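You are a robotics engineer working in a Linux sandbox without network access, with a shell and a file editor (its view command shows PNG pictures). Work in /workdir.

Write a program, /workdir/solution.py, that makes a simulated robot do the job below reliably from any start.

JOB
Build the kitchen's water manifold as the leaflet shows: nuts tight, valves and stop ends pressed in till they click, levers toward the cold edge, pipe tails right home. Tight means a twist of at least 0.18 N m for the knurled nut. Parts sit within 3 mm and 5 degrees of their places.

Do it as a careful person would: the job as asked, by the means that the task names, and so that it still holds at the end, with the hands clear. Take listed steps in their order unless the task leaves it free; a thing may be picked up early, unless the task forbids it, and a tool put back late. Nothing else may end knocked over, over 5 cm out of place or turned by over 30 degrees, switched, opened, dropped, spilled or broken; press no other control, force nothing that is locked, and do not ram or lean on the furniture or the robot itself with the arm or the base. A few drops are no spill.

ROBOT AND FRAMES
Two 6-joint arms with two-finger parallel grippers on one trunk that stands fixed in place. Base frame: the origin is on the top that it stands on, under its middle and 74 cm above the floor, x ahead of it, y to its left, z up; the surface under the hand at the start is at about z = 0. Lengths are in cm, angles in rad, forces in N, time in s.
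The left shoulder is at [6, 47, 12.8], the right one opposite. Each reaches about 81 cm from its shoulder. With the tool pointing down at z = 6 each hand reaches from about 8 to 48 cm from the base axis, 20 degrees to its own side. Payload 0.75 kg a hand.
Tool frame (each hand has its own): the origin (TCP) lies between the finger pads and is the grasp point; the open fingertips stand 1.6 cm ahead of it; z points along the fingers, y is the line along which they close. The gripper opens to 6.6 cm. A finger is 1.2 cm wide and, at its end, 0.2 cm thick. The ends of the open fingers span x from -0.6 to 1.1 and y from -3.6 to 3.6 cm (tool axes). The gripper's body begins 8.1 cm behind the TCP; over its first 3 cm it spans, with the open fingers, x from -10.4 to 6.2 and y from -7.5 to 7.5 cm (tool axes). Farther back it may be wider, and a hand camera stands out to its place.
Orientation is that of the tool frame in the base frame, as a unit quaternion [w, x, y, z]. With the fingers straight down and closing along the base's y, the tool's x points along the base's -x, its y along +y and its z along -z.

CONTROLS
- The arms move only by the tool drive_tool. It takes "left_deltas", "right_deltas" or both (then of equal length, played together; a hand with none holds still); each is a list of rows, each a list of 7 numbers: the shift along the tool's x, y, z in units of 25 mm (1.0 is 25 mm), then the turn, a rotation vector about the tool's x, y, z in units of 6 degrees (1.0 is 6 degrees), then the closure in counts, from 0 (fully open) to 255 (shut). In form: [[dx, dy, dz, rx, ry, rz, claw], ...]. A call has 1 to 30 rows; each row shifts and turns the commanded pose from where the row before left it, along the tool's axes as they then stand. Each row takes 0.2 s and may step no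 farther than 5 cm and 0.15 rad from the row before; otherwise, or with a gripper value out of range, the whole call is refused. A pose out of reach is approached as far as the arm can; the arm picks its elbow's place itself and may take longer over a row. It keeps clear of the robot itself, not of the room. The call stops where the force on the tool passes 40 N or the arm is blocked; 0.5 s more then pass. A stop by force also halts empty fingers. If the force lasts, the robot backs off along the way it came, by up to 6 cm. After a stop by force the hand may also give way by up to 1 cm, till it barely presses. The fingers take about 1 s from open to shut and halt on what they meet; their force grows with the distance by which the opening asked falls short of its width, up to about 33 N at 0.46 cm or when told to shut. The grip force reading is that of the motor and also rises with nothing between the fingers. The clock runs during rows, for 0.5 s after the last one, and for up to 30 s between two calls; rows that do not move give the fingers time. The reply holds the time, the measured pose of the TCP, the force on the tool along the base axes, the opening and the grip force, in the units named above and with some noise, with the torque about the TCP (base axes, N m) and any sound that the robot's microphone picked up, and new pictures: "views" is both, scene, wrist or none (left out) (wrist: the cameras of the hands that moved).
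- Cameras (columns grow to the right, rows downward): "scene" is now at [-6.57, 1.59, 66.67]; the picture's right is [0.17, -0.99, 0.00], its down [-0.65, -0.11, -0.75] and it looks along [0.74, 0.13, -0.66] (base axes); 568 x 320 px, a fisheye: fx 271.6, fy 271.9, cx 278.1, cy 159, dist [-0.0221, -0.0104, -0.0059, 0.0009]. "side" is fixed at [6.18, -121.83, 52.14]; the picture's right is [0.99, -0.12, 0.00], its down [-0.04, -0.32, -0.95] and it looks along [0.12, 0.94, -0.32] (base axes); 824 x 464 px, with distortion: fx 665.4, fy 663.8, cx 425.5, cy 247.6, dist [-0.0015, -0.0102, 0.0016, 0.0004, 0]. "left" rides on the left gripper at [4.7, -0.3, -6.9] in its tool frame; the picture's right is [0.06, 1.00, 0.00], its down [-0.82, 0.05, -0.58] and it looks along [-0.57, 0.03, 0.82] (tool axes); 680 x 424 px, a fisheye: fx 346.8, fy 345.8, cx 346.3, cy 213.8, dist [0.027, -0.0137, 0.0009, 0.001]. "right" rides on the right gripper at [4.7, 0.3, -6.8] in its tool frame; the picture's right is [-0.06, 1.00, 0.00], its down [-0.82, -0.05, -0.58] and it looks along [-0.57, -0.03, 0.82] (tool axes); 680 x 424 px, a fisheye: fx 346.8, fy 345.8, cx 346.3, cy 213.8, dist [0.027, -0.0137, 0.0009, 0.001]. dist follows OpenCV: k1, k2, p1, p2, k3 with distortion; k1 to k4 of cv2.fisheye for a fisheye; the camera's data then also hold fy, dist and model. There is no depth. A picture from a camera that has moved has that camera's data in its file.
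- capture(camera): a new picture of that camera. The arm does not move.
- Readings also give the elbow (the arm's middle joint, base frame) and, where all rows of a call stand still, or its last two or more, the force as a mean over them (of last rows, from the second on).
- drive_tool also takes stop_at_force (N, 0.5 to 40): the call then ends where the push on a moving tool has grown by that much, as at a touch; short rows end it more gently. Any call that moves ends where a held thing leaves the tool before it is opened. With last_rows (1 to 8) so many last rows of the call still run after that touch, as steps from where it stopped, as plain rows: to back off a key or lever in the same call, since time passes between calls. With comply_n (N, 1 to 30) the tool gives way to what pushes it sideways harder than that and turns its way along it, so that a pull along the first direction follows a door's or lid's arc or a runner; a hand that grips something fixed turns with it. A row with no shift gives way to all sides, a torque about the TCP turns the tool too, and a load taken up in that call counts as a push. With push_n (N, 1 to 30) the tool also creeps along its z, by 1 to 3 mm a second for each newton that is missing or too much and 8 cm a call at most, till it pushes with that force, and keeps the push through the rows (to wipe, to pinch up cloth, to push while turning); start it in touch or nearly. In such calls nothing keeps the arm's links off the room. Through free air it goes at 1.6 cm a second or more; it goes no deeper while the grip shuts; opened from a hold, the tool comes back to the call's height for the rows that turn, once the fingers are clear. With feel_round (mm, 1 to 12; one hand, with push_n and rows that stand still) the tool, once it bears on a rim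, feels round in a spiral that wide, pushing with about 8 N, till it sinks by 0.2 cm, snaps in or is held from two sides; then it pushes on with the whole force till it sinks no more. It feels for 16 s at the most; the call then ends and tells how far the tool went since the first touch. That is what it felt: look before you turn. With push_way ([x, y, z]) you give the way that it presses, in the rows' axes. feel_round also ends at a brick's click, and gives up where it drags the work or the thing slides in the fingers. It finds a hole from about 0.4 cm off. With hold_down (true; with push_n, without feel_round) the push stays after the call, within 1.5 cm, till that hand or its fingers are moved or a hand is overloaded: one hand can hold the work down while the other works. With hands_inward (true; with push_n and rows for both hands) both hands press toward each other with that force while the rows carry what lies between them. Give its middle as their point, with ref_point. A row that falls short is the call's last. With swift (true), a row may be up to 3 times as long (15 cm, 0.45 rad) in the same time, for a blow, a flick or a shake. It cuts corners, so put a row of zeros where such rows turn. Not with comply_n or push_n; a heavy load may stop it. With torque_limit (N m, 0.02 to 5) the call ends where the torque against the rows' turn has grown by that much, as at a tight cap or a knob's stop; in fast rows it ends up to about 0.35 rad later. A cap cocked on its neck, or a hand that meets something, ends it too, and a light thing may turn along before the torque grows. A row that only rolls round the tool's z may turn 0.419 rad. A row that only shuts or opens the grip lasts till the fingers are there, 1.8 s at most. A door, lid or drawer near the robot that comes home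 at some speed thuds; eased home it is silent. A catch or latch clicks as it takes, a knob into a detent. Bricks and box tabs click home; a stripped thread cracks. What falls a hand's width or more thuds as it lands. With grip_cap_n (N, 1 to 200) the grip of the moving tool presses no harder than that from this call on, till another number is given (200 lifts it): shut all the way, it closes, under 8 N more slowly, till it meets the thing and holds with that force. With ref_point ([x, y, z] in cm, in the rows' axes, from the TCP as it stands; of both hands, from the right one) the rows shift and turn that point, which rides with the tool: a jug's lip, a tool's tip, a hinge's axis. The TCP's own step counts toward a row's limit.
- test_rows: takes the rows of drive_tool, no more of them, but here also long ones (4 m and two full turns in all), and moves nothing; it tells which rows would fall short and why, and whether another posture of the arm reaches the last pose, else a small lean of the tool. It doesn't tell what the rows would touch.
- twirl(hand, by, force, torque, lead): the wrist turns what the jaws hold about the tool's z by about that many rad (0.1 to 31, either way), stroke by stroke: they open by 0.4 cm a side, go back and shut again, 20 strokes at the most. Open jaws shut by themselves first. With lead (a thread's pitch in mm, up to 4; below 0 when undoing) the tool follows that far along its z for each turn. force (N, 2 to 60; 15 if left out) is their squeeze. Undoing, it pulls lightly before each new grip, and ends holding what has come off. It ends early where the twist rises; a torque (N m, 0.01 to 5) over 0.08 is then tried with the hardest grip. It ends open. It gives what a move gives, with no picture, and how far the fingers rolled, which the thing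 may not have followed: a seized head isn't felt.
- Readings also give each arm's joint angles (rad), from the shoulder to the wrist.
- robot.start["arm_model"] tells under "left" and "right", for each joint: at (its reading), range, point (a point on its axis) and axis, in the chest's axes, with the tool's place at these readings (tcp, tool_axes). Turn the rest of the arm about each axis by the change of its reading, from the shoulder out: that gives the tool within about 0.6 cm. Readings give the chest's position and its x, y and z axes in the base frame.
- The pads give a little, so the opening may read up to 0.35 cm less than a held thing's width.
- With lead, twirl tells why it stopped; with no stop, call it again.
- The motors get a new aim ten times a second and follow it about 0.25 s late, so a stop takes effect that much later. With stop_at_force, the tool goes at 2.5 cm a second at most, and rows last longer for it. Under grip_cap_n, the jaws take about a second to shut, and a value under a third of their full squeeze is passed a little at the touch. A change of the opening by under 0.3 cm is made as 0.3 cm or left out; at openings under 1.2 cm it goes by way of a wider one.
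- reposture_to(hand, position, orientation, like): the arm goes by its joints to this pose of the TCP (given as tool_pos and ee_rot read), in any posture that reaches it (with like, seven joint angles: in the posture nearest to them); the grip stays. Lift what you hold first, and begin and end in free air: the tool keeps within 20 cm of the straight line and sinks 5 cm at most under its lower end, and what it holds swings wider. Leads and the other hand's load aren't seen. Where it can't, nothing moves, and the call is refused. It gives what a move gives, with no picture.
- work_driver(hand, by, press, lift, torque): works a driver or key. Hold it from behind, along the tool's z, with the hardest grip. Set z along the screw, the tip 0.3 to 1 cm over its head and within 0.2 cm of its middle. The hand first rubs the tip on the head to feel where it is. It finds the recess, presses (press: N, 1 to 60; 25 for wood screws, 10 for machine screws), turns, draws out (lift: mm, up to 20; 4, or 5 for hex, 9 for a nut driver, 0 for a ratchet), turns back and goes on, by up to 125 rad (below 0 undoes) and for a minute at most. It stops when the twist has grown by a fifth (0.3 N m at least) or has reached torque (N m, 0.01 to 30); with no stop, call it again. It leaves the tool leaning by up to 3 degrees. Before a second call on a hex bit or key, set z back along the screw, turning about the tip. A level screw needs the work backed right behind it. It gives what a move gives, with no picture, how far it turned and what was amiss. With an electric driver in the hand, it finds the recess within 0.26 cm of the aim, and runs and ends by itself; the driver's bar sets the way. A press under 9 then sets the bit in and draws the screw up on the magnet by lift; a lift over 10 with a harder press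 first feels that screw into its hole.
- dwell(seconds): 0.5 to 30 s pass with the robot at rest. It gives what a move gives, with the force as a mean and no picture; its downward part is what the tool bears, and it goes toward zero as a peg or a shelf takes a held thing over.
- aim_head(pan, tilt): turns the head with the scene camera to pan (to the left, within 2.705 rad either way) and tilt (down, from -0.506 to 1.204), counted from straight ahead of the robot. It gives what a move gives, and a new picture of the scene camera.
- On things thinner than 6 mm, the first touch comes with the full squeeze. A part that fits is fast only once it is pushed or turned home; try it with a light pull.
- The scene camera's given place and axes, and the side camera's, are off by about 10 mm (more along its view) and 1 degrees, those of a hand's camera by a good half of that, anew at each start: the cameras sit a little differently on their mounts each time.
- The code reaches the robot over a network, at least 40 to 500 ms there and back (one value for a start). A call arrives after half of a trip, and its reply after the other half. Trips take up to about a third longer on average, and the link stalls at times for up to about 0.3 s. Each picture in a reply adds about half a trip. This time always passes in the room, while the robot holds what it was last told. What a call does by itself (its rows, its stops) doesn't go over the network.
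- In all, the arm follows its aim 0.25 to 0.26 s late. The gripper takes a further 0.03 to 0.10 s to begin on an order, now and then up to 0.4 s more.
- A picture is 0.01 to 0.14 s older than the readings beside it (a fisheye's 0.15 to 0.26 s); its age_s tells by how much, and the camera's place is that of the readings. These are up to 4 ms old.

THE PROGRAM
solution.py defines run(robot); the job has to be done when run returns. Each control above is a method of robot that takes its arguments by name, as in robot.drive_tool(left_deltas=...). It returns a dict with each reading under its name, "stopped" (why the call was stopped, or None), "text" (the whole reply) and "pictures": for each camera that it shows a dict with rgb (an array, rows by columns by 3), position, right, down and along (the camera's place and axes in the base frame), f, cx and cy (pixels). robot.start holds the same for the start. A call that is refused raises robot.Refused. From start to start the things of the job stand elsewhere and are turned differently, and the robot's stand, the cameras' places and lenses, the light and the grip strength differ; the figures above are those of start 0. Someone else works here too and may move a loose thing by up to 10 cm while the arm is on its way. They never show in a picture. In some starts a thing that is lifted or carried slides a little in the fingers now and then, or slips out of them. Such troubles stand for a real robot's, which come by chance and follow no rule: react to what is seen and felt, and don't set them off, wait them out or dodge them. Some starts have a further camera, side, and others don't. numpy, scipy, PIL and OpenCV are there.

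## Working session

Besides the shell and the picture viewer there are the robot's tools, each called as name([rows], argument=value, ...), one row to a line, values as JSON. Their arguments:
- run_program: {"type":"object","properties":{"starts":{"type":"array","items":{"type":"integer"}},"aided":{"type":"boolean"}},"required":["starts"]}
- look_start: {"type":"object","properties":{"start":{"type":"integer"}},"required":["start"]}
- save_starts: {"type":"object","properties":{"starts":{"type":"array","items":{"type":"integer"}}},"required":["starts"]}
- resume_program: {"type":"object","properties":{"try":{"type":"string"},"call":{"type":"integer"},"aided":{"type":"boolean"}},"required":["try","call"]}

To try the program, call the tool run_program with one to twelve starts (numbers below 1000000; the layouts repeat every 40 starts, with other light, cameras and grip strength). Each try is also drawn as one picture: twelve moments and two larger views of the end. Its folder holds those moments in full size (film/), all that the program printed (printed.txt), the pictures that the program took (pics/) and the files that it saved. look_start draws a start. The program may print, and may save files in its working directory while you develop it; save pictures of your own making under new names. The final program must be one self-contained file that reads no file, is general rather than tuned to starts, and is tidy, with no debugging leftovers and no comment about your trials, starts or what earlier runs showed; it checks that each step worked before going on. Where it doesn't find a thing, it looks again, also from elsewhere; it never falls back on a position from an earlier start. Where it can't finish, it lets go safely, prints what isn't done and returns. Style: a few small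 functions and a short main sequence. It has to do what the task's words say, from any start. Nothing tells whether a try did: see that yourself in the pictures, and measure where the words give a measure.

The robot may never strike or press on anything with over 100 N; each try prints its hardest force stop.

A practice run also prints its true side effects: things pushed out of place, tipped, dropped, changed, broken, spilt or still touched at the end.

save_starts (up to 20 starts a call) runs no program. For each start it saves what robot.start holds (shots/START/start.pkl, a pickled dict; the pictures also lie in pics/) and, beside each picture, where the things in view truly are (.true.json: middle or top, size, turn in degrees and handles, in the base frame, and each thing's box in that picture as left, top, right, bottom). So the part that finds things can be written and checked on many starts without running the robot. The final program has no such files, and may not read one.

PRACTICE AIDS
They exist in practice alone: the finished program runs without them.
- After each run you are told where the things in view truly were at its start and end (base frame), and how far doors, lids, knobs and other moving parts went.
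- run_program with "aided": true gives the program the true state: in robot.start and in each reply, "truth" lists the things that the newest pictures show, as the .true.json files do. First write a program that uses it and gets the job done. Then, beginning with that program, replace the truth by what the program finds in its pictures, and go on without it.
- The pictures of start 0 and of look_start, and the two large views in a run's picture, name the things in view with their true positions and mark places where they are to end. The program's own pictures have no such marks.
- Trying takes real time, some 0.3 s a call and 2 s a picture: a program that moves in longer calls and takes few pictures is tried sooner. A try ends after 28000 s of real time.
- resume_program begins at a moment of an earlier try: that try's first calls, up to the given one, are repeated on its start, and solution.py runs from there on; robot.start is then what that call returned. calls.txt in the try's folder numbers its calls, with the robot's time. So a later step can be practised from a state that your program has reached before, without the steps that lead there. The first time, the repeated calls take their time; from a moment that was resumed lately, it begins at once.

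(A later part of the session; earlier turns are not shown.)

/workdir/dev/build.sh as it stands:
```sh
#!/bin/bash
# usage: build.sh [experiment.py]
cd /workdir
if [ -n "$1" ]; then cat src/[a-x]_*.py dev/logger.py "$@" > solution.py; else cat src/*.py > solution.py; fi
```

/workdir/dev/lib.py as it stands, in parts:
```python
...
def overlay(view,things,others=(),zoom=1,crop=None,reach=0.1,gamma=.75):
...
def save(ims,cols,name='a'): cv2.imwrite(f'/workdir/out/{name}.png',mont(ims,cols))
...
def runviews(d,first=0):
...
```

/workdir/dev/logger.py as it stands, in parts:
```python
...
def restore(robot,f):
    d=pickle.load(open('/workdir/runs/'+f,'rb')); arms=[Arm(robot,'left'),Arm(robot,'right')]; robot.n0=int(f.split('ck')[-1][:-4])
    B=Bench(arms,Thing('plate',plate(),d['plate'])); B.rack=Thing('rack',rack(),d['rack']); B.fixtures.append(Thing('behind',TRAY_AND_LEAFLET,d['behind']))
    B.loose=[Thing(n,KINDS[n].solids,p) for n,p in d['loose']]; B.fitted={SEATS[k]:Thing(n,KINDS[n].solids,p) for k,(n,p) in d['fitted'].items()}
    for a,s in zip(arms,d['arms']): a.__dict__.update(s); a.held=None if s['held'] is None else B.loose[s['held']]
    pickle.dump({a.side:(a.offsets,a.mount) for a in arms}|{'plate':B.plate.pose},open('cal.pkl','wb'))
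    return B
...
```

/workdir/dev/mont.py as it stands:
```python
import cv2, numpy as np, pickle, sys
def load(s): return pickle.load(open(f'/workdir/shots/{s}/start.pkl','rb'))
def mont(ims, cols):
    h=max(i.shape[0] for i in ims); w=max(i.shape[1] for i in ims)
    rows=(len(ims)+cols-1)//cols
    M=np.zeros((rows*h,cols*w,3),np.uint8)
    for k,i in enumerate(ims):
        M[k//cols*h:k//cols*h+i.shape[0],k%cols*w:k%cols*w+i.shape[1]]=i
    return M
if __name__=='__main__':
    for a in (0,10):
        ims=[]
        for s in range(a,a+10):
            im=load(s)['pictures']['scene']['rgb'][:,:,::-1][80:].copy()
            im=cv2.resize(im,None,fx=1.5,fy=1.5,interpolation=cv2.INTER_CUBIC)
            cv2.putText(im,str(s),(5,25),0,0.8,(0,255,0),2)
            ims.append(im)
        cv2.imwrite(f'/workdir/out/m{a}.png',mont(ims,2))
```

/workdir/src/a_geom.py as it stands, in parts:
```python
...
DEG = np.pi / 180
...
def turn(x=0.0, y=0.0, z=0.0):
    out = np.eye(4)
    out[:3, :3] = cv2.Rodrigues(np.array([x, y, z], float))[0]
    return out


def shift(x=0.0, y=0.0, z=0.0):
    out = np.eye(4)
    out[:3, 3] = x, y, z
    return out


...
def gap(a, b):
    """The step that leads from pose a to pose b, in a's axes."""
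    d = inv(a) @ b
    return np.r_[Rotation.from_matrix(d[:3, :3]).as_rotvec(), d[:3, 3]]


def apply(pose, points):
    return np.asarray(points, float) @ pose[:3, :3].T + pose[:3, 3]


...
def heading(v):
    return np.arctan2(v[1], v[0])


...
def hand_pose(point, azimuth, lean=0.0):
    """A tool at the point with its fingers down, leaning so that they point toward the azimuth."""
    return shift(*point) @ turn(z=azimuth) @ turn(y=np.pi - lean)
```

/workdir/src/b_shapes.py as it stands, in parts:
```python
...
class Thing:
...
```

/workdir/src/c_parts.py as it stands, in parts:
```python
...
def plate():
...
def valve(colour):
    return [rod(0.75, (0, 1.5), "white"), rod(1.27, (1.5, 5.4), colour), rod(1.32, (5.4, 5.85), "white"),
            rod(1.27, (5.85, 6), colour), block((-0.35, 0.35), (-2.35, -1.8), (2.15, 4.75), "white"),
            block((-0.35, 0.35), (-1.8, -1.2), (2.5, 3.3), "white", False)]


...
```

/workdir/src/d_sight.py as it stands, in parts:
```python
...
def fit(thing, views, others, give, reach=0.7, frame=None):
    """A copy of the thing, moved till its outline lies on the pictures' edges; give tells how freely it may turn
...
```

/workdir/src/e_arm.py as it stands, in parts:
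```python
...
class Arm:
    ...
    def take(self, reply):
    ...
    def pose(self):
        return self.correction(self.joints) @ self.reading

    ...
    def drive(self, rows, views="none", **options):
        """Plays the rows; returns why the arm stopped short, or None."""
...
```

```bash
cd /workdir; grep -v -E "cand|settle|travel| cal " runs/022_start6/notes.txt | cut -c1-220 | head -120; cat out/plan40.txt
```

```text
172 plan nut 0.02 left lean 0.66 [39.62  8.72  4.58] False
175   locate nut 0.71 51 [0.35 0.34 2.92 0.04 0.06 0.08]
181   gripped 2.32 [-0.09 -0.77 -0.11 -0.23 -0.04 -0.08] [-0.01 -1.02 -0.12 -0.26 -0.   -0.01]
185   held 0.43 76 [-0.03 -0.02 -0.    0.08 -0.08 -0.04]
185   locate plate 0.82 436 [-0.03 -0.15  0.1   0.04 -0.05  0.01]
189   lower 0.0 [-0.24  0.72 -0.08 -0.13 -0.07  0.86] [ 5.1 -6.2  3.6] 
190   STOP stopped in row 3 (left hand): it sank and bears again, or is held from two sides; the commanded pose is now the measured one [39.4   9.22  7.22]
190   FEEL ["left joints allow a turn about the tool's z of: [5.76, -0.175]", 'the left tool went since the first touch: [-0.13, 0.16, -0.35]', 'stopped in row 3 (left hand): it sank and bears again, or is held from two 
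192   lower 0.0 [ 0.16  0.27 -0.01  0.02 -0.   -0.29] [-12.8  14.8   0.4] 
195   stroke [-0.18  0.13 39.47 -0.01 -0.07  0.53] 0.92 0.05 2.32 False
198   back [ 0.02 -0.03 -0.25 -0.    0.1   0.28] 0.68
201   stroke [-0.38 -0.31 39.24  0.06 -0.06  0.23] 0.63 0.08 2.32 False
204   back [-0.09 -0.07 -0.24 -0.09  0.07  0.18] 0.58
207   stroke [-0.49 -0.35 39.11  0.03 -0.07  0.1 ] 0.5 0.07 2.35 False
210   back [-0.13  0.03 -0.08 -0.09  0.11  0.23] 0.63
213   stroke [-0.39 -0.32 39.36  0.02 -0.08  0.12] 0.51 0.06 2.35 False
216   back [-0.14  0.03 -0.39 -0.08  0.1   0.2 ] 0.59
219   stroke [-0.44 -0.2  39.13  0.11 -0.04  0.13] 0.52 0.08 2.35 False
222   back [ 0.02 -0.03 -0.41 -0.1   0.08  0.23] 0.63
225   stroke [-0.44 -0.21 39.37  0.04 -0.08  0.18] 0.57 0.03 2.35 False
228   back [-0.19 -0.48 -0.16  0.05  0.06  0.18] 0.59
231   STOP stopped in row 7 (left hand): the torque grew by the amount asked; the commanded pose is now the measured one [39.08  8.22  6.73]
231   stroke [ -0.49  -0.18 109.24   0.11   0.12   0.13] 0.52 -0.22 2.35 True
236   twists [0.   0.   0.22 0.33 0.34 0.38]  2.32
241   locate plate 0.79 533 [-0.14  0.14 -0.2  -0.06  0.09  0.04]
241 RESULT nut 10.8 0 0.69 50 [ 0.21 -0.02  1.18  0.03  0.05  0.09]
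241 checkpoint 5 t=701 cpu=3
241 plan nut 0.02 left lean 0.55 [18.24  5.55  4.46] False
244   locate nut 0.71 51 [ 0.19  0.23  0.93 -0.05  0.15  0.05]
249   gripped 2.35 [-0.06 -0.31 -0.45 -0.14  0.11  0.07] [ 0.2  -0.27 -0.34 -0.13  0.09  0.1 ]
253   held 0.44 75 [-0.   -0.02  0.03 -0.05  0.02 -0.01]
253   locate plate 0.71 352 [ 0.22  0.04  0.09  0.02 -0.04 -0.12]
257   lower 0.0 [ 0.05  0.51  0.05 -0.07  0.08  0.63] [ 1.4 -4.   4.3] 
258   lower 0.0 [-0.04  0.   -0.1   0.01  0.06  0.21] [0.1 0.1 3.1] 
259   lower 0.0 [ 0.02  0.15 -0.16 -0.07  0.08 -0.04] [ 1.4 -2.4  4.3] 
260   lower 0.0 [-0.08  0.12 -0.23 -0.08  0.04 -0.13] [ 0.7 -2.6 12.6] 
263   stroke [ 0.18  0.18 39.05 -0.07  0.03  0.7 ] 0.97 0.02 2.35 False
266   back [ 0.05  0.41 -0.19 -0.05 -0.03  0.45] 0.73
269   stroke [ 0.12  0.29 39.14 -0.03  0.03  0.37] 0.64 0.08 2.35 False
272   back [ 0.04  0.42 -0.33 -0.03 -0.06  0.31] 0.58
275   stroke [ 0.23  0.33 39.    0.03  0.05  0.25] 0.52 -0.0 2.35 False
278   back [ 0.04  0.41 -0.02 -0.01 -0.02  0.36] 0.63
281   stroke [ 0.28  0.22 38.99  0.07  0.06  0.31] 0.58 0.02 2.35 False
284   back [-0.04  0.27 -0.01  0.06 -0.09  0.24] 0.51
287   stroke [ 0.22  0.33 39.11  0.12  0.04  0.17] 0.44 0.01 2.35 False
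290   back [-0.03  0.27 -0.01  0.14 -0.19  0.33] 0.6
293   stroke [ 0.19  0.07 39.09  0.24  0.06  0.28] 0.55 0.06 2.35 False
296   back [ 0.12  0.21 -0.33  0.17 -0.21  0.31] 0.59
299   STOP stopped in row 4 (left hand): the torque grew by the amount asked; the commanded pose is now the measured one [17.72  5.16  6.5 ]
299   stroke [  0.98   0.13 124.37  -0.04   0.23   0.29] 0.56 -0.14 2.35 True
303   twists [0.   0.   0.21 0.38 0.41]  2.32
308   locate plate 0.72 241 [-0.11  0.05 -0.02  0.03  0.02  0.1 ]
308 RESULT nut -10.8 0 0.68 51 [ 0.09 -0.07  2.68  0.01  0.06  0.11]
308 checkpoint 6 t=923 cpu=7
308 plan red valve 1.94 right lean 24.56 [30.75 11.45  4.35] False
313   locate red valve 0.89 101 [ 0.23 -0.4  -1.57  0.07  0.03  0.15]
317   gripped 2.46 [ 0.02  0.07 -0.07 -0.13  0.04 -0.06] [-0.01 -0.02 -0.07 -0.06  0.03  0.11]
320   held 0.69 197 [-0.24 -0.03  0.11 -0.02 -0.01 -0.09]
320   locate plate 0.84 185 [-0.01  0.02  0.22  0.18 -0.09 -0.05]
327   lower 0.0 [ 0.41 -0.06 -0.12 -0.01  0.01  2.29] [ 7.4 19.5  2.6] 
328   lower 0.0 [ 0.56 -0.11 -0.11 -0.01  0.05  1.98] [ 6.9 14.   1.5] 
329   lower 0.0 [ 0.56 -0.11 -0.11  0.01  0.03  1.77] [ 1.9  6.9 -1.3] 
330   lower 0.0 [ 0.56 -0.11 -0.11 -0.02 -0.01  1.45] [ 6.6 15.5  2.4] 
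331   lower 0.0 [ 0.63  0.04 -0.18 -0.02  0.01  1.36] [-2.8 -5.4 -3. ] 
332   lower 4.0 [ 0.63  0.04 -0.18 -0.02  0.01  1.34] [ 5.1 11.9  6.8] 
333   lower 8.0 [ 0.63  0.04 -0.18 -0.02  0.01  1.34] [ 4.8 11.1  8.7] 
334   FEEL ["right joints allow a turn about the tool's z of: [2.967, -2.967]", 'the right tool went since the first touch: [0.0, 0.33, -0.37]']
336   lower 0.0 [ 0.82 -0.56  0.33  0.02  0.2   1.18] [ -8.  -19.2  -3.4] 
337   lower 4.0 [ 0.34 -0.15  0.38 -0.05  0.13  0.96] [ -7.5 -15.2  -0.8] 
338   lower 4.0 [ 0.34 -0.15  0.38 -0.04  0.13  0.95] [ -4.5 -10.7   1.5] 
339   lower 8.0 [ 0.26 -0.18  0.27 -0.03  0.13  0.95] [-1.5 -4.3  7. ] 
339 MISHAP the red valve stays 1.0 cm short
343 checkpoint 6 t=1008 cpu=9
343 plan red valve 0.99 right lean 24.44 [30.92 11.39  4.3 ] False
345   held 0.27 201 [ 0.07  0.21  0.15  0.09  0.   -0.48]
345   locate plate 0.79 183 [ 0.03 -0.01 -0.18 -0.02  0.05  0.03]
350   lower 0.0 [-0.12 -0.17 -0.49  0.08 -0.14  1.38] [ 1.6  4.6 -2.3] 
351   lower 0.0 [ 0.45 -0.51 -0.59  0.15  0.04  1.35] [1.7 5.  1.7] 
352   lower 4.0 [ 0.63 -0.46 -0.4   0.15  0.04  1.35] [ 5.8 15.9  9.5] 
353   lower 8.0 [ 0.68 -0.56 -0.41  0.14  0.02  1.35] [ 8.3 18.6 12.5] 
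354   FEEL ["right joints allow a turn about the tool's z of: [2.967, -2.967]", 'the right tool went since the first touch: [0.21, 0.54, -0.69]']
356   lower 0.0 [ 0.7  -0.48 -0.08  0.12  0.1   0.9 ] [ -9.5 -18.7  -4.2] 
357   lower 4.0 [ 0.6  -0.26 -0.12  0.09  0.15  0.62] [ 4.8 12.3  9.1] 
358   lower 4.0 [ 0.4  -0.1  -0.12  0.04  0.12  0.62] [-2.9 -7.5  2.9] 
359   lower 8.0 [ 0.59 -0.26 -0.12  0.09  0.18  0.57] [ 7.  18.3 14.1] 
360   lower 8.0 [ 0.7  -0.23 -0.04  0.08  0.17  0.57] [-0.2  3.6  8.6] 
361   lower 12.0 [ 0.84 -0.31  0.12  0.07  0.18  0.57] [ 8.3 20.4 16.2] 
362   lower 16.0 [ 0.84 -0.31  0.12  0.05  0.16  0.58] [ 9.8 23.1 19.4] 
363   lower 20.0 [ 0.67 -0.27  0.21  0.03  0.14  0.58] [ 1.9  7.  17.1] 
364   lower 24.0 [ 0.66 -0.31  0.36 -0.01  0.14  0.56] [-2.5 -2.9 13.8] 
365   lower 28.0 [ 0.43 -0.17  0.45 -0.05  0.09  0.56] [-2.5 -1.7 16.6] 
366   lower 32.0 [ 0.43 -0.17  0.45 -0.07  0.1   0.57] [ 8.9 21.2 27.9] 
366 MISHAP the red valve stays 0.6 cm short
370 checkpoint 6 t=1062 cpu=10
370 plan red valve 1.02 right lean 24.68 [30.9  11.43  4.33] False
372   held 0.23 199 [-0.03  0.14  0.28 -0.02  0.08  0.14]
372   locate plate 0.74 191 [ 0.03  0.    0.1   0.01  0.   -0.01]
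377   lower 0.0 [-0.08 -0.46  0.24 -0.04  0.08  2.02] [ 6.9 17.   2.7] 
378   lower 0.0 [-0.03 -0.56  0.23 -0.04  0.05  1.8 ] [ 8.3 16.8  1.9] 
379   lower 0.0 [-0.03 -0.56  0.23 -0.05  0.06  1.51] [ 5.9 11.3  1.3] 
380   lower 0.0 [-0.08 -0.71  0.2   0.02  0.04  1.3 ] [3.7 7.9 0.8] 
381   lower 0.0 [ 0.12 -0.61  0.24 -0.06  0.05  1.08] [ 4.9 12.3  2.7] 
382   lower 0.0 [ 0.12 -0.61  0.24 -0.06  0.08  0.98] [-2.2 -5.  -1.6] 
383   lower 4.0 [ 0.02 -0.41  0.27 -0.14 -0.    0.84] [-0.8 -0.7  1.4] 
384   lower 4.0 [-0.18 -0.26  0.27 -0.2  -0.09  0.57] [1.5 4.4 3.8] 
385   lower 4.0 [-0.54 -0.04  0.21 -0.27 -0.15 -0.12] [0.9 1.2 4.1] 
386   lower 4.0 [-0.04 -0.29  0.22 -0.14  0.   -0.4 ] [ 2.   7.8 11. ] 
387   lower 4.0 [ 0.14 -0.35  0.2  -0.1   0.05 -0.52] [-0.5 -1.5  6.5] 
388   lower 8.0 [-0.03 -0.56  0.24 -0.1   0.03 -0.52] [ 3.9  8.4 14.5] 
389   lower 8.0 [-0.03 -0.56  0.24 -0.1   0.02 -0.52] [ 3.7  6.8 13.6] 
390   lower 12.0 [ 0.12 -0.61  0.25 -0.08  0.04 -0.52] [-0.3 -1.5 12.7] 
391   lower 16.0 [ 0.12 -0.61  0.25 -0.08  0.04 -0.52] [ 4.8 11.  18.6] 
392   lower 20.0 [ 0.12 -0.61  0.25 -0.08  0.03 -0.52] [ 6.4 16.5 22.2] 
393   lower 24.0 [-0.03 -0.56  0.24 -0.09  0.02 -0.51] [ 1.1  3.  20. ] 
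394   lower 28.0 [-0.03 -0.56  0.24 -0.09 -0.   -0.51] [ 2.3  5.5 23. ] 
395   lower 32.0 [-0.33 -0.46  0.23 -0.15 -0.07 -0.55] [ 2.5  6.8 26.3] 
395 MISHAP the red valve stays -0.5 cm short
399 checkpoint 6 t=1102 cpu=11
399 plan red valve 1.01 right lean 24.85 [30.9  11.43  4.32] False
401   held 0.21 212 [-0.06 -0.09  0.22  0.07 -0.03 -0.43]
3 12s cla:2.1lSr0 nut:2.0lSr0 red:3.7r32 blu:1.6r16 red:1.5r16 blu:3.2rHl0 pip:3.3r32 pip:2.0r24 pip:2.0r24 pip:1.0r16 pip:0.9r8
5 4s red:0.8r8 red:0.8r8 red:0.8r8 blu:2.6rHl0 sto:0.8r8 pip:1.1r16 pip:1.0r16 pip:1.0r16
6 13s red:1.9r24 red:1.3r16 red:0.8r8 blu:4.0rHl8 sto:4.4rSl24 sto:0.8r8 pip:2.3r24 pip:1.6r16 pip:1.1r16
8 19s col:1.2l8 red:1.1l16 blu:1.4l16 red:1.7r16 blu:1.1r16 red:3.0lHr8 blu:3.4rHl0 pip:2.0l24 pip:2.9rSl8 pip:2.1r24 pip:1.3r16 pip:1.0r16
9 8s col:1.2l8 red:1.0l8 blu:1.3r16 blu:4.0rHl8 sto:2.8rSl8 sto:2.8rSl8 pip:1.4r16 pip:1.4r16
10 4s cla:2.0lSr0 nut:2.0lSr0 red:0.8r8 blu:FAIL pip:1.1r16
11 14s cla:2.0lSr0 nut:2.0lSr0 red:3.7r32 red:1.8r16 blu:1.3r16 red:1.0r16 blu:2.9rHl0 pip:3.4r32 pip:2.2r24 pip:1.8r16 pip:1.3r16 pip:0.9r8
12 11s col:1.2l8 red:1.0l8 red:1.1r16 red:0.7r8 blu:2.8rHl0 sto:2.8rSl8 sto:0.8r8 pip:2.0l24 pip:1.4r16 pip:1.0r16
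13 21s col:2.3l24 red:1.1l16 blu:1.4l16 red:3.0rSl8 blu:2.7r24 red:1.0r16 blu:2.8rHl0 pip:2.0l24 pip:2.9rSl8 pip:2.5r24 pip:2.1r24 pip:1.2r16 pip:0.9r8
14 11s col:1.2l8 red:1.0l8 red:1.2r16 red:0.8r8 blu:2.8rHl0 sto:2.8rSl8 sto:1.1r16 pip:2.0l24 pip:1.6r16 pip:1.0r16 pip:0.7r8
15 13s col:1.2l8 red:1.1l16 blu:1.4l16 red:1.5r16 blu:1.1r16 blu:2.9rHl0 pip:2.0l24 pip:2.5r24 pip:1.9r24 pip:1.2r16 pip:0.8r8
16 4s cla:1.0l8 nut:0.7l6 blu:4.0rHl0 pip:1.0r8 pip:0.7r8
18 9s cla:2.1lSr0 nut:2.0lSr0 red:3.6l32 red:1.2r16 blu:1.2r16 blu:3.2rHl0 pip:3.0r32 pip:1.7r16 pip:1.6r16 pip:0.7r8 pip:0.7r8
19 4s nut:0.2l6 red:0.9r8 red:0.9r8 red:0.9r8 blu:3.3rHl0 sto:1.3r16 pip:1.2r16 pip:1.1r16 pip:1.1r16
20 4s nut:0.2l6 red:0.9r8 blu:2.8rHl0 sto:1.6r16 pip:1.2r16 pip:1.0r8 pip:0.8r8
21 4s nut:0.2l6 blu:1.2r16 blu:0.9r8 blu:2.9rHl0 pip:1.6r16 pip:1.2r16 pip:0.9r8
22 3s nut:0.2l6 blu:1.0r8 blu:0.9r8 blu:3.0rHl0 sto:1.2r16 pip:1.3r16 pip:1.2r16 pip:1.2r16
23 13s col:1.2l8 red:1.1l16 blu:1.4l16 red:1.4r16 blu:0.9r8 blu:2.7rHl0 pip:2.0l24 pip:2.3r24 pip:1.9r24 pip:1.1r16 pip:0.7r8
24 8s blu:1.7r16 blu:1.0r8 blu:3.7rHl0 pip:2.1r24 pip:1.3r16 pip:0.9r8
25 5s red:1.1r16 red:0.8r8 blu:4.2rHl8 sto:2.0r16 pip:1.4r16 pip:1.0r16 pip:0.9r8
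26 9s cla:FAIL nut:2.0lSr0 red:2.9r24 red:1.3r16 blu:1.3r16 blu:3.0rHl0 pip:3.1r32 pip:1.9r24 pip:1.6r16 pip:0.9r8 pip:0.7r8
27 4s nut:0.1l4 red:1.7r16 blu:1.5r16 blu:3.4rHl0 pip:1.9r24 pip:1.5r16 pip:0.7r8
28 9s cla:1.1l8 nut:0.6l6 red:3.6r32 blu:2.5r24 red:1.0r16 blu:4.0rHl0 pip:2.6r24 pip:2.0r24 pip:1.3r16 pip:0.8r8
30 4s nut:0.2l6 blu:2.8rHl0 sto:1.0r8 pip:0.9r8
31 4s cla:2.1lSr0 nut:2.0lSr0 blu:5.8rHl42 sto:1.3r16 pip:0.9r8
32 8s cla:0.8l8 nut:0.4l6 red:2.5r24 blu:1.4r16 red:0.7r8 pip:2.1r24 pip:1.5r16 pip:1.0r8
36 6s red:0.9r8 blu:2.8rHl0 sto:2.0r16 pip:1.2r16
37 16s col:1.2l8 red:1.1l16 blu:1.4l16 red:3.0rSl8 blu:1.4r16 red:1.3r16 blu:5.8rHl0 pip:2.0l24 pip:2.9rSl8 pip:2.9rSl8 pip:1.8r16 pip:1.7r16 pip:0.8r8
38 6s hot:0.8l8 red:1.4r16 red:1.2r16 red:1.2r16 blu:3.2rHl8 sto:2.4r24 pip:1.9r24 pip:1.5r16 pip:1.3r16
39 6s red:1.1r16 blu:3.9rHl8 sto:2.6r24 pip:1.4r16 pip:0.9r8
```

View /workdir/runs/022_start6/film.png

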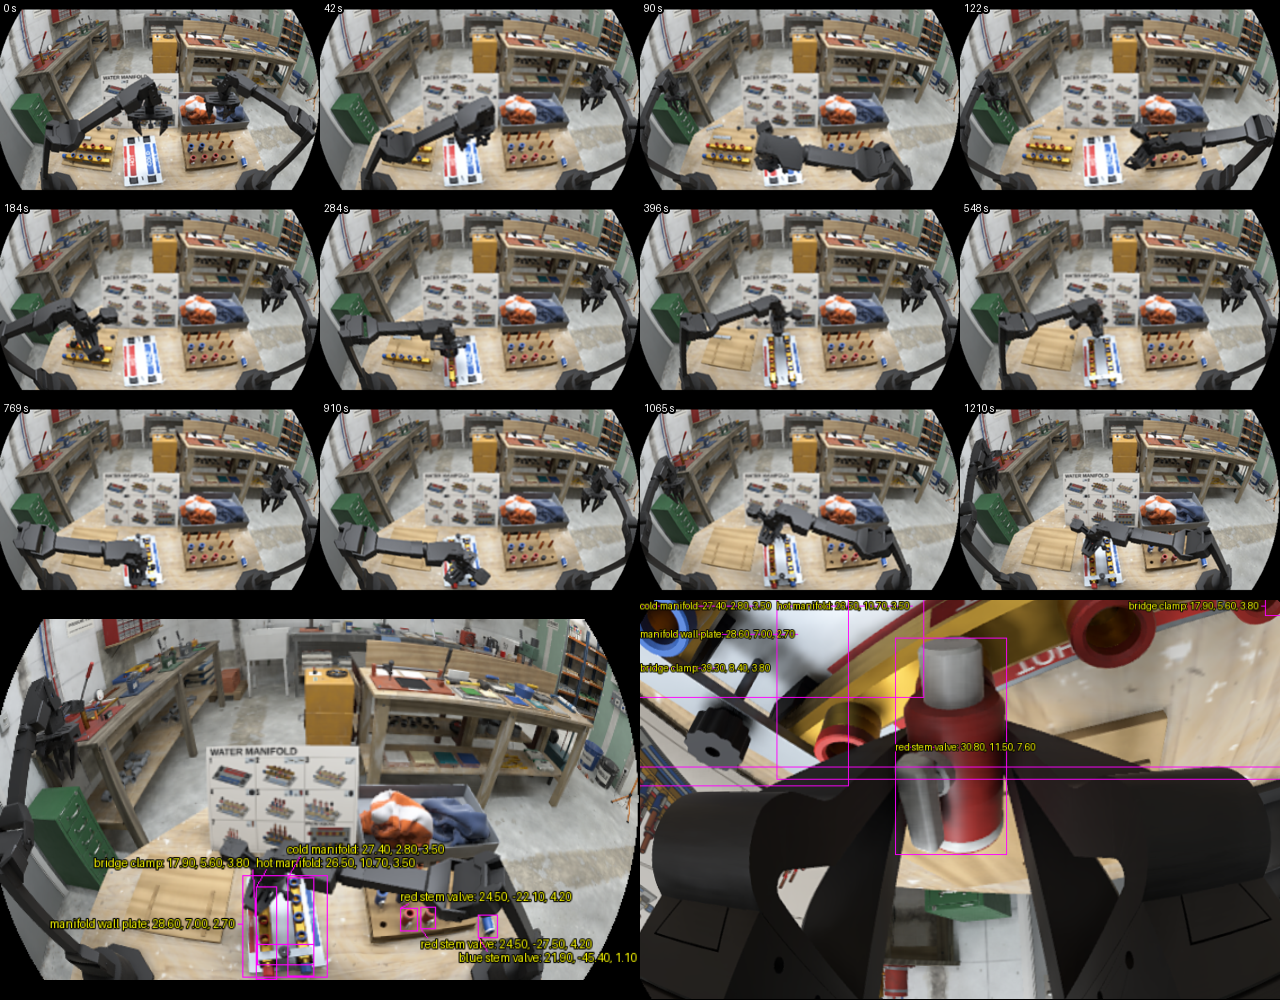

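```bash
cd /workdir; cat dev/t6.py; grep -E "^3(1[3-9]|2[0-9]) " runs/022_start6/notes.txt | cut -c1-200; ls runs/022_start6/pics | head -40
```

```text
from lib import *
V,cal,log=runviews(sys.argv[1],0); calls=[int(a) for a in sys.argv[3:]]; f=float(sys.argv[2])
V=[v for v in V if v.call in calls]
ims=[cv2.resize(v.rgb[:,:,::-1].astype(np.uint8),None,fx=f,fy=f,interpolation=cv2.INTER_AREA) for v in V]
for v,im in zip(V,ims): cv2.putText(im,str(v.call),(5,20),0,.6,(0,255,0),2)
save(ims,3 if f<.8 else 2)
313   locate red valve 0.89 101 [ 0.23 -0.4  -1.57  0.07  0.03  0.15]
315   settle [-0.02  0.06  0.05] [-0.05 -0.03  0.12 -0.03 -0.07  0.22] [0. 0. 0. 0. 0. 0.]
317   gripped 2.46 [ 0.02  0.07 -0.07 -0.13  0.04 -0.06] [-0.01 -0.02 -0.07 -0.06  0.03  0.11]
319   travel right [30.69 11.32 16.04] 1 22.0
320   held 0.69 197 [-0.24 -0.03  0.11 -0.02 -0.01 -0.09]
320   locate plate 0.84 185 [-0.01  0.02  0.22  0.18 -0.09 -0.05]
322   settle [0.11 0.03 0.31] [ 0.15  0.27  0.11 -0.22 -0.    0.07] [0. 0. 0. 0. 0. 0.]
323   settle [0.04 0.22 0.32] [-0.13  0.1   0.34  0.23  0.11 -0.04] [ 0.15  0.27  0.   -0.22  0.    0.07]
324   settle [-0.04 -0.12 -0.36] [ 0.04 -0.3   0.11  0.06 -0.4  -0.21] [0.02 0.38 0.34 0.01 0.11 0.03]
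325   settle [-0.1   0.   -0.15] [-0.13 -0.24  0.22  0.18 -0.23  0.19] [ 0.06  0.08  0.44  0.07 -0.29 -0.18]
327   lower 0.0 [ 0.41 -0.06 -0.12 -0.01  0.01  2.29] [ 7.4 19.5  2.6] 
328   lower 0.0 [ 0.56 -0.11 -0.11 -0.01  0.05  1.98] [ 6.9 14.   1.5] 
329   lower 0.0 [ 0.56 -0.11 -0.11  0.01  0.03  1.77] [ 1.9  6.9 -1.3] 
209_left.json
209_left.png
213_left.json
213_left.png
224_left.json
224_left.png
286_left.json
286_left.png
289_left.json
289_left.png
299_left.json
299_left.png
358_left.json
358_left.png
363_right.json
363_right.png
370_right.json
370_right.png
396_right.json
396_right.png
424_right.json
424_right.png
454_right.json
454_right.png
482_right.json
482_right.png
510_right.json
510_right.png
```

```bash
cd /workdir/dev; cat > t7.py <<'E'
from lib import *
V,cal,log=runviews('022',0)
print([v.call+172 for v in V])
V=[v for v in V if v.call+172 in (313,320,345,372)]
ims=[v.rgb[:,:,::-1].astype(np.uint8).copy() for v in V]
save(ims,2)
E
python t7.py
```

```text
[175, 185, 241, 244, 253, 308, 313, 320, 345, 372, 401, 428, 456]
```

View /workdir/out/a.png

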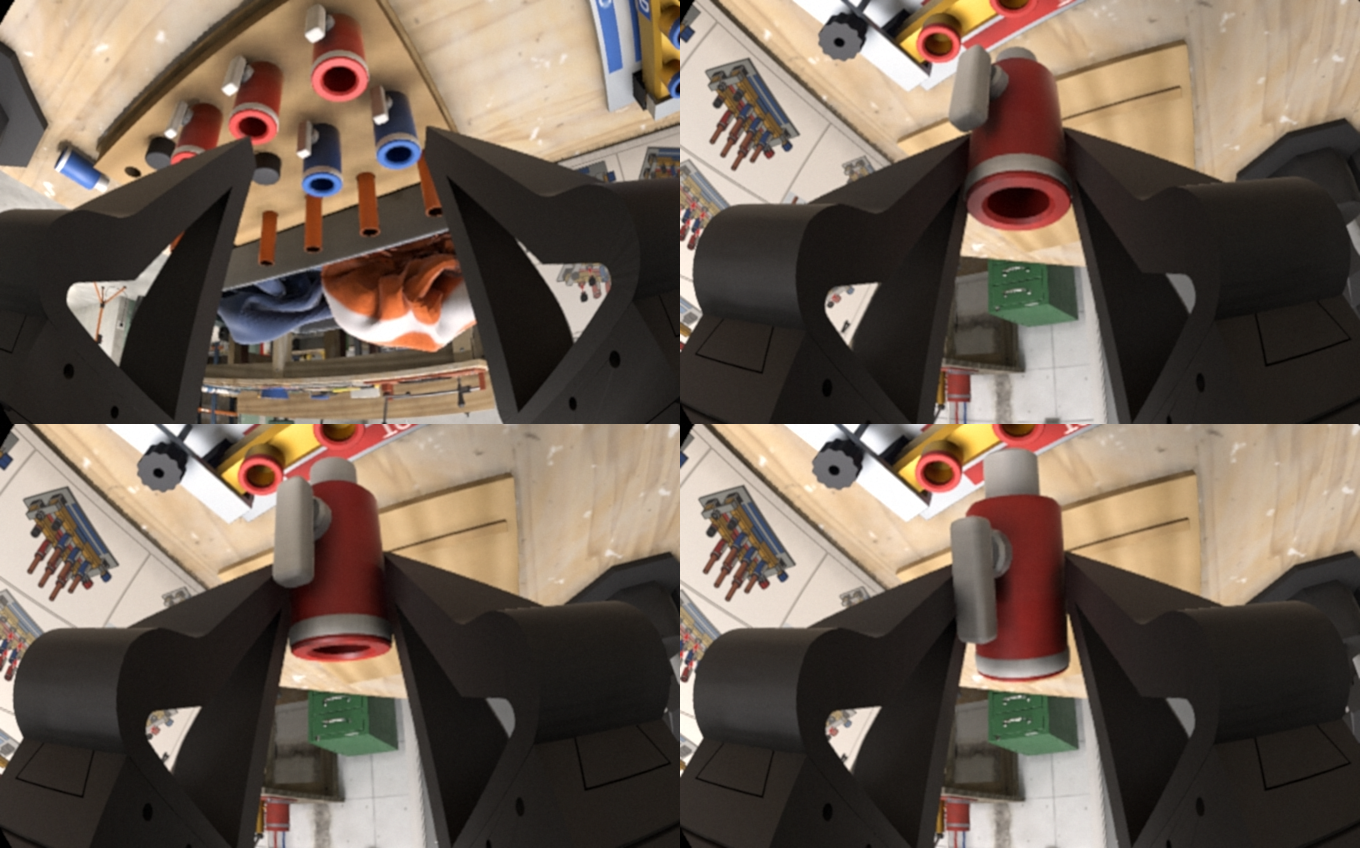

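```bash
cd /workdir; python - <<'E'
import json,glob
d=json.load(open(sorted(glob.glob('shots/6/pics/*.true.json'))[1]))
T=d['things'] if isinstance(d,dict) else d
for t in T:
    if 'valve' in t['name'] or 'plate' in t['name'] or 'hot' in t['name'] or 'stop' in t['name']: print(t)
E
cd dev; cat > t7.py <<'E'
from lib import *
V,cal,log=runviews('022',0)
ims=[]
for v in V:
  if v.call+172 in (320,345,372):
    best=None
    for a in range(-10,60,6):
        hold=hand_pose((0,0,4.4),0,(24+a)*DEG)@shift(-.3,0,-.9)
        for yaw in range(0,360,15):
            pass
    print(v.call+172, v.tool)
for i in range(308-172,345-172):
    n,kw,r=log[i]; print(i+172,n,r['right_tool_pos'],r['right_opening'],r['right_grasp_force'],r['right_force'],r['right_wrist_torque'])
E
python t7.py
```

```text
{'name': 'manifold wall plate', 'centre': [28.6, 7.0, 2.7], 'size': [27.0, 17.0, 5.4], 'yaw': 7.0, 'tilt': 0, 'foot_top_z': [0.0, 5.4], 'box': [508, -163, 743, 150]}
{'name': 'hot manifold', 'centre': [32.5, 35.1, 3.4], 'size': [27.3, 2.6, 4.3], 'yaw': -90.0, 'tilt': 0, 'foot_top_z': [1.2, 5.5]}
{'name': 'red stem valve', 'centre': [24.5, -16.7, 4.2], 'size': [2.6, 3.7, 6.0], 'yaw': -90.0, 'tilt': 0, 'foot_top_z': [1.2, 7.2], 'box': [437, -144, 527, -68]}
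{'name': 'red stem valve', 'centre': [24.5, -22.1, 4.2], 'size': [2.6, 3.7, 6.0], 'yaw': -90.0, 'tilt': 0, 'foot_top_z': [1.2, 7.2], 'box': [370, -146, 434, -80]}
{'name': 'red stem valve', 'centre': [24.5, -27.5, 4.2], 'size': [2.6, 3.7, 6.0], 'yaw': -90.0, 'tilt': 0, 'foot_top_z': [1.2, 7.2], 'box': [279, -142, 333, -78]}
{'name': 'stop end', 'centre': [25.1, -32.9, 2.7], 'size': [2.4, 2.4, 3.0], 'yaw': 180.0, 'tilt': 0, 'foot_top_z': [1.2, 4.2], 'box': [206, -108, 257, -64]}
{'name': 'blue stem valve', 'centre': [21.9, -45.4, 1.1], 'size': [2.6, 3.7, 6.0], 'yaw': -94.0, 'tilt': 90, 'foot_top_z': [-0.8, 3.0], 'box': [43, -127, 149, -12]}
320 [[-0.33 -0.93  0.15 30.78]
 [-0.84  0.36  0.4  11.33]
 [-0.42  0.   -0.91 16.74]
 [ 0.    0.    0.    1.  ]]
345 [[-0.33 -0.93  0.15 30.93]
 [-0.85  0.36  0.38 11.34]
 [-0.41 -0.   -0.91 15.98]
 [ 0.    0.    0.    1.  ]]
372 [[-0.33 -0.93  0.16 31.08]
 [-0.85  0.36  0.39 11.65]
 [-0.42 -0.01 -0.91 15.73]
 [ 0.    0.    0.    1.  ]]
308 drive_tool [33.39, -52.26, 26.82] 6.59 0.1 [0.1, -0.2, -0.3] [0.0, -0.03, -0.03]
309 reposture_to [33.39, -52.26, 26.82] 6.59 0.0 [-0.1, -0.1, -0.5] [0.0, 0.0, -0.01]
310 drive_tool [33.39, -52.26, 26.82] 6.59 0.0 [0.2, -0.3, 0.0] [-0.01, 0.01, -0.02]
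311 drive_tool [33.39, -52.26, 26.82] 5.1 0.1 [1.7, 0.2, 1.1] [0.0, 0.17, -0.02]
312 reposture_to [33.39, -52.27, 26.82] 5.1 0.0 [1.1, -0.3, 1.3] [-0.03, 0.2, 0.0]
313 drive_tool [23.51, -16.45, 14.98] 5.1 0.0 [-2.0, -7.6, -1.6] [-0.25, 0.1, -0.11]
314 drive_tool [23.54, -16.33, 15.04] 3.59 0.0 [-2.0, -8.0, -1.4] [-0.08, 0.09, 0.01]
315 drive_tool [25.74, -17.63, 9.21] 3.59 0.0 [0.0, 1.1, 4.8] [-0.26, 0.13, -0.11]
316 drive_tool [25.88, -17.72, 6.78] 3.59 0.1 [0.3, 2.1, 4.8] [-0.25, 0.08, -0.11]
317 drive_tool [25.89, -17.73, 6.6] 2.46 33.2 [0.9, 4.5, 6.0] [-0.22, 0.15, -0.13]
318 drive_tool [25.9, -17.67, 9.23] 2.46 32.7 [0.2, -1.6, -7.1] [0.25, -0.13, 0.15]
319 reposture_to [25.9, -17.64, 9.28] 2.46 32.8 [0.4, -0.9, -6.4] [0.28, -0.11, 0.12]
320 drive_tool [31.08, 10.27, 16.3] 2.46 32.8 [-9.1, -19.9, -7.1] [0.31, -0.04, -0.01]
321 drive_tool [31.19, 10.3, 13.56] 2.46 33.2 [8.6, 21.6, 2.9] [-0.24, 0.08, 0.01]
322 drive_tool [31.3, 10.29, 11.67] 2.46 33.0 [8.2, 20.8, 2.4] [-0.27, 0.1, 0.04]
323 drive_tool [31.2, 10.47, 11.67] 2.46 32.7 [7.7, 18.5, 1.4] [-0.27, 0.1, 0.0]
324 drive_tool [31.17, 10.22, 11.01] 2.46 33.0 [-2.0, -2.6, -6.0] [0.21, -0.17, -0.04]
325 drive_tool [31.09, 10.32, 11.22] 2.46 33.3 [-1.2, -1.8, -6.0] [0.27, -0.15, -0.06]
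326 drive_tool [31.15, 10.41, 11.75] 2.46 32.6 [5.2, 11.4, -0.7] [0.04, -0.08, -0.01]
327 drive_tool [31.17, 10.26, 11.51] 2.46 33.4 [7.4, 19.5, 2.6] [-0.28, 0.12, -0.02]
328 drive_tool [31.16, 10.28, 11.2] 2.46 33.2 [6.9, 14.0, 1.5] [-0.24, 0.08, -0.01]
329 drive_tool [31.19, 10.27, 10.99] 2.46 32.7 [1.9, 6.9, -1.3] [-0.11, 0.01, -0.01]
330 drive_tool [31.16, 10.22, 10.67] 2.46 32.9 [6.6, 15.5, 2.4] [-0.26, 0.13, -0.01]
331 drive_tool [31.17, 10.24, 10.58] 2.46 32.4 [-2.8, -5.4, -3.0] [0.24, -0.17, -0.04]
332 drive_tool [31.17, 10.24, 10.56] 2.46 32.9 [5.1, 11.9, 6.8] [-0.22, 0.09, 0.04]
333 drive_tool [31.17, 10.24, 10.56] 2.46 33.6 [4.8, 11.1, 8.7] [-0.02, -0.11, 0.03]
334 drive_tool [31.17, 10.56, 10.17] 2.46 33.1 [-2.9, -14.5, 7.8] [0.23, -0.11, 0.05]
335 reposture_to [31.21, 10.64, 10.16] 2.46 33.2 [1.1, 1.9, 7.4] [-0.18, 0.07, 0.05]
336 drive_tool [31.19, 10.84, 10.39] 2.46 32.9 [-8.0, -19.2, -3.4] [0.2, -0.17, -0.04]
337 drive_tool [31.16, 10.81, 10.18] 2.46 33.0 [-7.5, -15.2, -0.8] [0.31, -0.12, -0.02]
338 drive_tool [31.17, 10.81, 10.17] 2.46 33.0 [-4.5, -10.7, 1.5] [0.17, -0.03, -0.01]
339 drive_tool [31.17, 10.81, 10.17] 2.46 33.2 [-1.5, -4.3, 7.0] [0.08, 0.08, -0.03]
340 drive_tool [31.18, 10.81, 10.17] 2.46 32.8 [-1.0, -4.1, 5.5] [0.02, 0.08, -0.03]
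341 drive_tool [31.18, 10.82, 10.17] 2.46 32.7 [-1.4, -4.2, 7.3] [0.04, 0.08, -0.01]
342 drive_tool [31.19, 10.82, 10.16] 2.46 33.1 [-2.8, -4.4, -4.4] [0.12, 0.02, -0.01]
343 drive_tool [31.15, 10.91, 13.07] 2.46 32.6 [-7.2, -14.3, -5.5] [0.19, -0.14, -0.01]
344 reposture_to [31.17, 10.94, 13.12] 2.46 33.0 [-6.3, -13.5, -5.6] [0.2, -0.12, 0.03]
```

```bash
cd /workdir/dev; cat > t7.py <<'E'
from lib import *
V,cal,log=runviews('022',0)
ims=[]
for v in V:
  if v.call+172 in (320,345,372):
    best=None
    # valve upright frame under the tool at 320
    for a in range(-5,60,5):
        T=v.tool
        V0=[u for u in V if u.call+172==320][0]
        P0=shift(*apply(V0.tool,(.3,0,.9)))@turn(z=7*DEG)@shift(z=-4.4)
        hold=inv(P0)@V0.tool
        for dz in (-.4,0,.4):
            P=T@shift(.3,0,.9)@turn(y=a*DEG)@shift(-.3,0,-.9)@inv(hold)@shift(z=dz)
            f=fit(Thing('v',valve('red'),P),[v],[],(.1,.1,.2,.5,.5,.5),.5)
            if best is None or f.support>best.support: best=f
    print(v.call+172,best.support,best.seen,gap(T@shift(.3,0,.9),best.pose@hold@shift(.3,0,.9))/([DEG]*3+[1]*3), 'tip',best.pose[:3,3], 'axis',best.pose[:3,2])
    ims.append(overlay(v,[best],zoom=3,crop=(440,760)))
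save(ims,3)
E
python t7.py
```

```text
320 0.7014218009478673 206 [-0.76 -1.23 -0.16  0.11  0.   -0.04] tip [30.77 11.43 11.38] axis [ 0.   -0.02  1.  ]
345 0.6818181818181818 215 [ 2.3  14.52  2.61 -0.23  0.   -0.26] tip [30.65 10.43 11.12] axis [0.08 0.25 0.97]
372 0.6626016260162602 241 [ 2.84 41.2   2.65 -0.64  0.02 -0.44] tip [30.22  9.4  12.16] axis [0.24 0.62 0.75]
```

View /workdir/out/a.png

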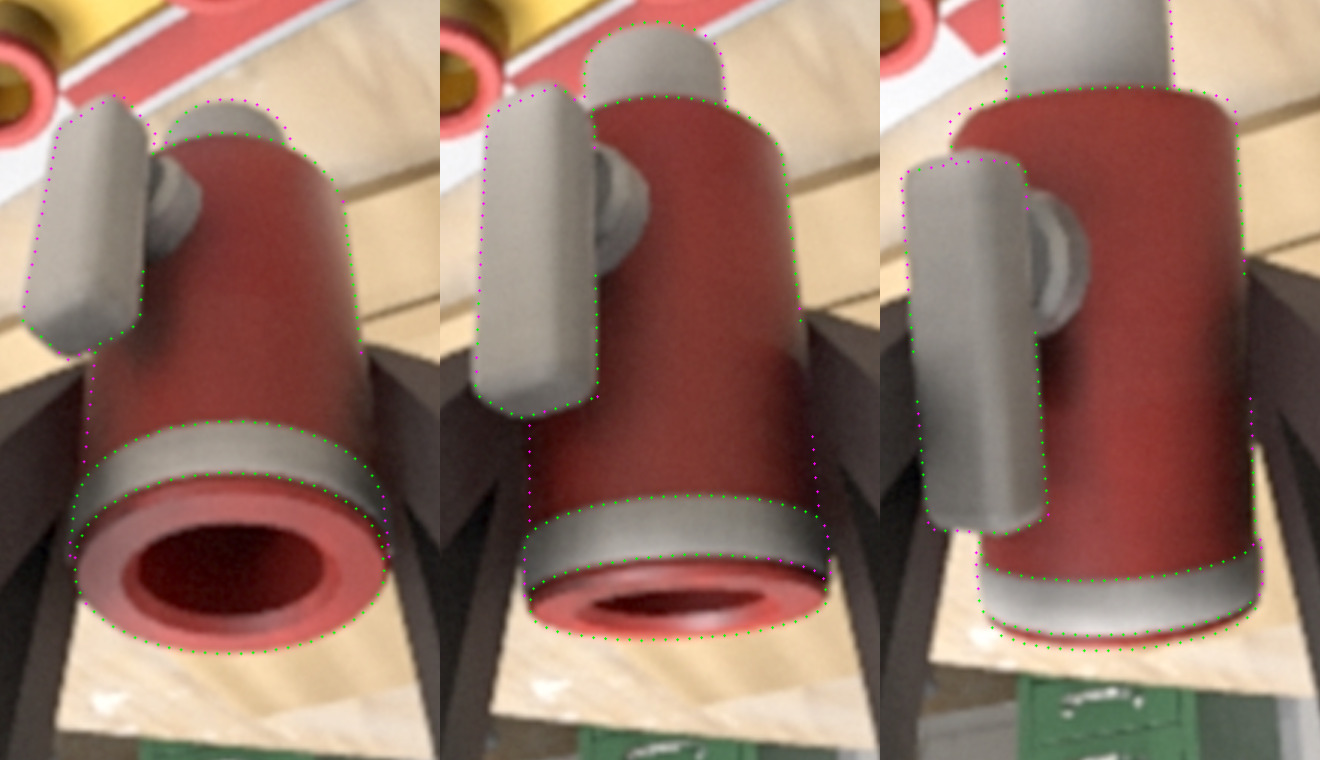

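```bash
cd /workdir; cat > dev/e15.py <<'E'
def main(robot):
    B=restore(robot,'022_start6/ck308.pkl'); arm=B.arms[1]; arm.claw=255; arm.take(robot.start)
    arm.drive(np.zeros((2,6)),views='both')
    for t in robot.truth:
        if any(k in t['name'] for k in ('valve','plate','hot')): print(t['name'],t['centre'],t['yaw'],t['tilt'],t.get('box'))
    print(B.plate.pose[:3,3],heading(B.plate.pose[:,0])/DEG)
E
dev/build.sh dev/e15.py; sed -n 329,332p runs/022_start6/calls.txt; wc -l runs/022_start6/calls.txt
```

```text
329 975.7 s drive_tool
330 977.0 s drive_tool
331 978.2 s drive_tool
332 979.3 s drive_tool
475 runs/022_start6/calls.txt
```

resume_program(try="022_start6", call=331, aided=true)

```text
start 6: the program ran to its end; ended at 972 s after 1 calls; force stops 0; side effects: wm valve hot0 is still touched; picture: runs/023_start6/film.png
truly, at the start (base frame, cm): manifold wall plate middle [28.6, 7.0, 2.7], turned 7.0 degrees; hot manifold middle [32.5, 35.1, 3.4], turned -90.0 degrees; cold manifold middle [25.7, 35.1, 3.4], turned -90.0 degrees; pipe tail middle [31.5, -32.9, 4.3], turned 180.0 degrees; pipe tail middle [31.5, -38.3, 4.3], turned 180.0 degrees; pipe tail middle [37.9, -16.7, 4.3], turned 180.0 degrees; pipe tail middle [37.9, -22.1, 4.3], turned 180.0 degrees; pipe tail middle [37.9, -27.5, 4.3], turned 180.0 degrees; pipe tail middle [37.9, -32.9, 4.3], turned 180.0 degrees; bridge clamp middle [39.5, 41.1, 1.5], turned -90.0 degrees; bridge clamp middle [47.2, 49.4, 0.7], turned 113.0 degrees; red stem valve middle [24.5, -16.7, 4.2], turned -90.0 degrees; red stem valve middle [24.5, -22.1, 4.2], turned -90.0 degrees; red stem valve middle [24.5, -27.5, 4.2], turned -90.0 degrees; stop end middle [25.1, -32.9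, 2.7], turned 180.0 degrees; blue stem valve middle [21.9, -45.4, 1.1], turned -94.0 degrees
truly, at the end (base frame, cm): manifold wall plate middle [28.3, 7.4, 2.7], turned 9.0 degrees; hot manifold middle [26.2, 11.2, 3.6], turned 9.0 degrees; cold manifold middle [27.2, 4.0, 2.7], turned 9.0 degrees; pipe tail middle [31.5, -32.9, 4.3], turned 180.0 degrees; pipe tail middle [31.5, -38.3, 4.3], turned 180.0 degrees; pipe tail middle [37.9, -16.7, 4.3], turned 180.0 degrees; pipe tail middle [37.9, -22.1, 4.3], turned 180.0 degrees; pipe tail middle [37.9, -27.5, 4.3], turned 180.0 degrees; pipe tail middle [37.9, -32.9, 4.3], turned 180.0 degrees; bridge clamp middle [17.7, 5.7, 3.8], turned -81.0 degrees; bridge clamp middle [39.0, 9.1, 1.1], turned 5.0 degrees; red stem valve middle [30.6, 10.5, 8.8], turned 7.0 degrees; red stem valve middle [24.5, -22.1, 4.2], turned -90.0 degrees; red stem valve middle [24.5, -27.5, 4.2], turned -90.0 degrees; stop end middle [25.1, -32.9, 2.7], turned 180.0 degrees; blue stem valve middle [21.9, -45.4, 1.1], turned -94.0 degrees
manifold wall plate [28.3, 7.4, 2.7] 9.0 0 None
hot manifold [26.2, 11.2, 3.6] 9.0 0 None
red stem valve [30.6, 10.5, 8.8] 7.0 4 None
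red stem valve [24.5, -22.1, 4.2] -90.0 0 None
red stem valve [24.5, -27.5, 4.2] -90.0 0 None
blue stem valve [21.9, -45.4, 1.1] -94.0 90 None
[29.    7.17  0.02] 8.584262977016992
calls 1 cpu 1
```

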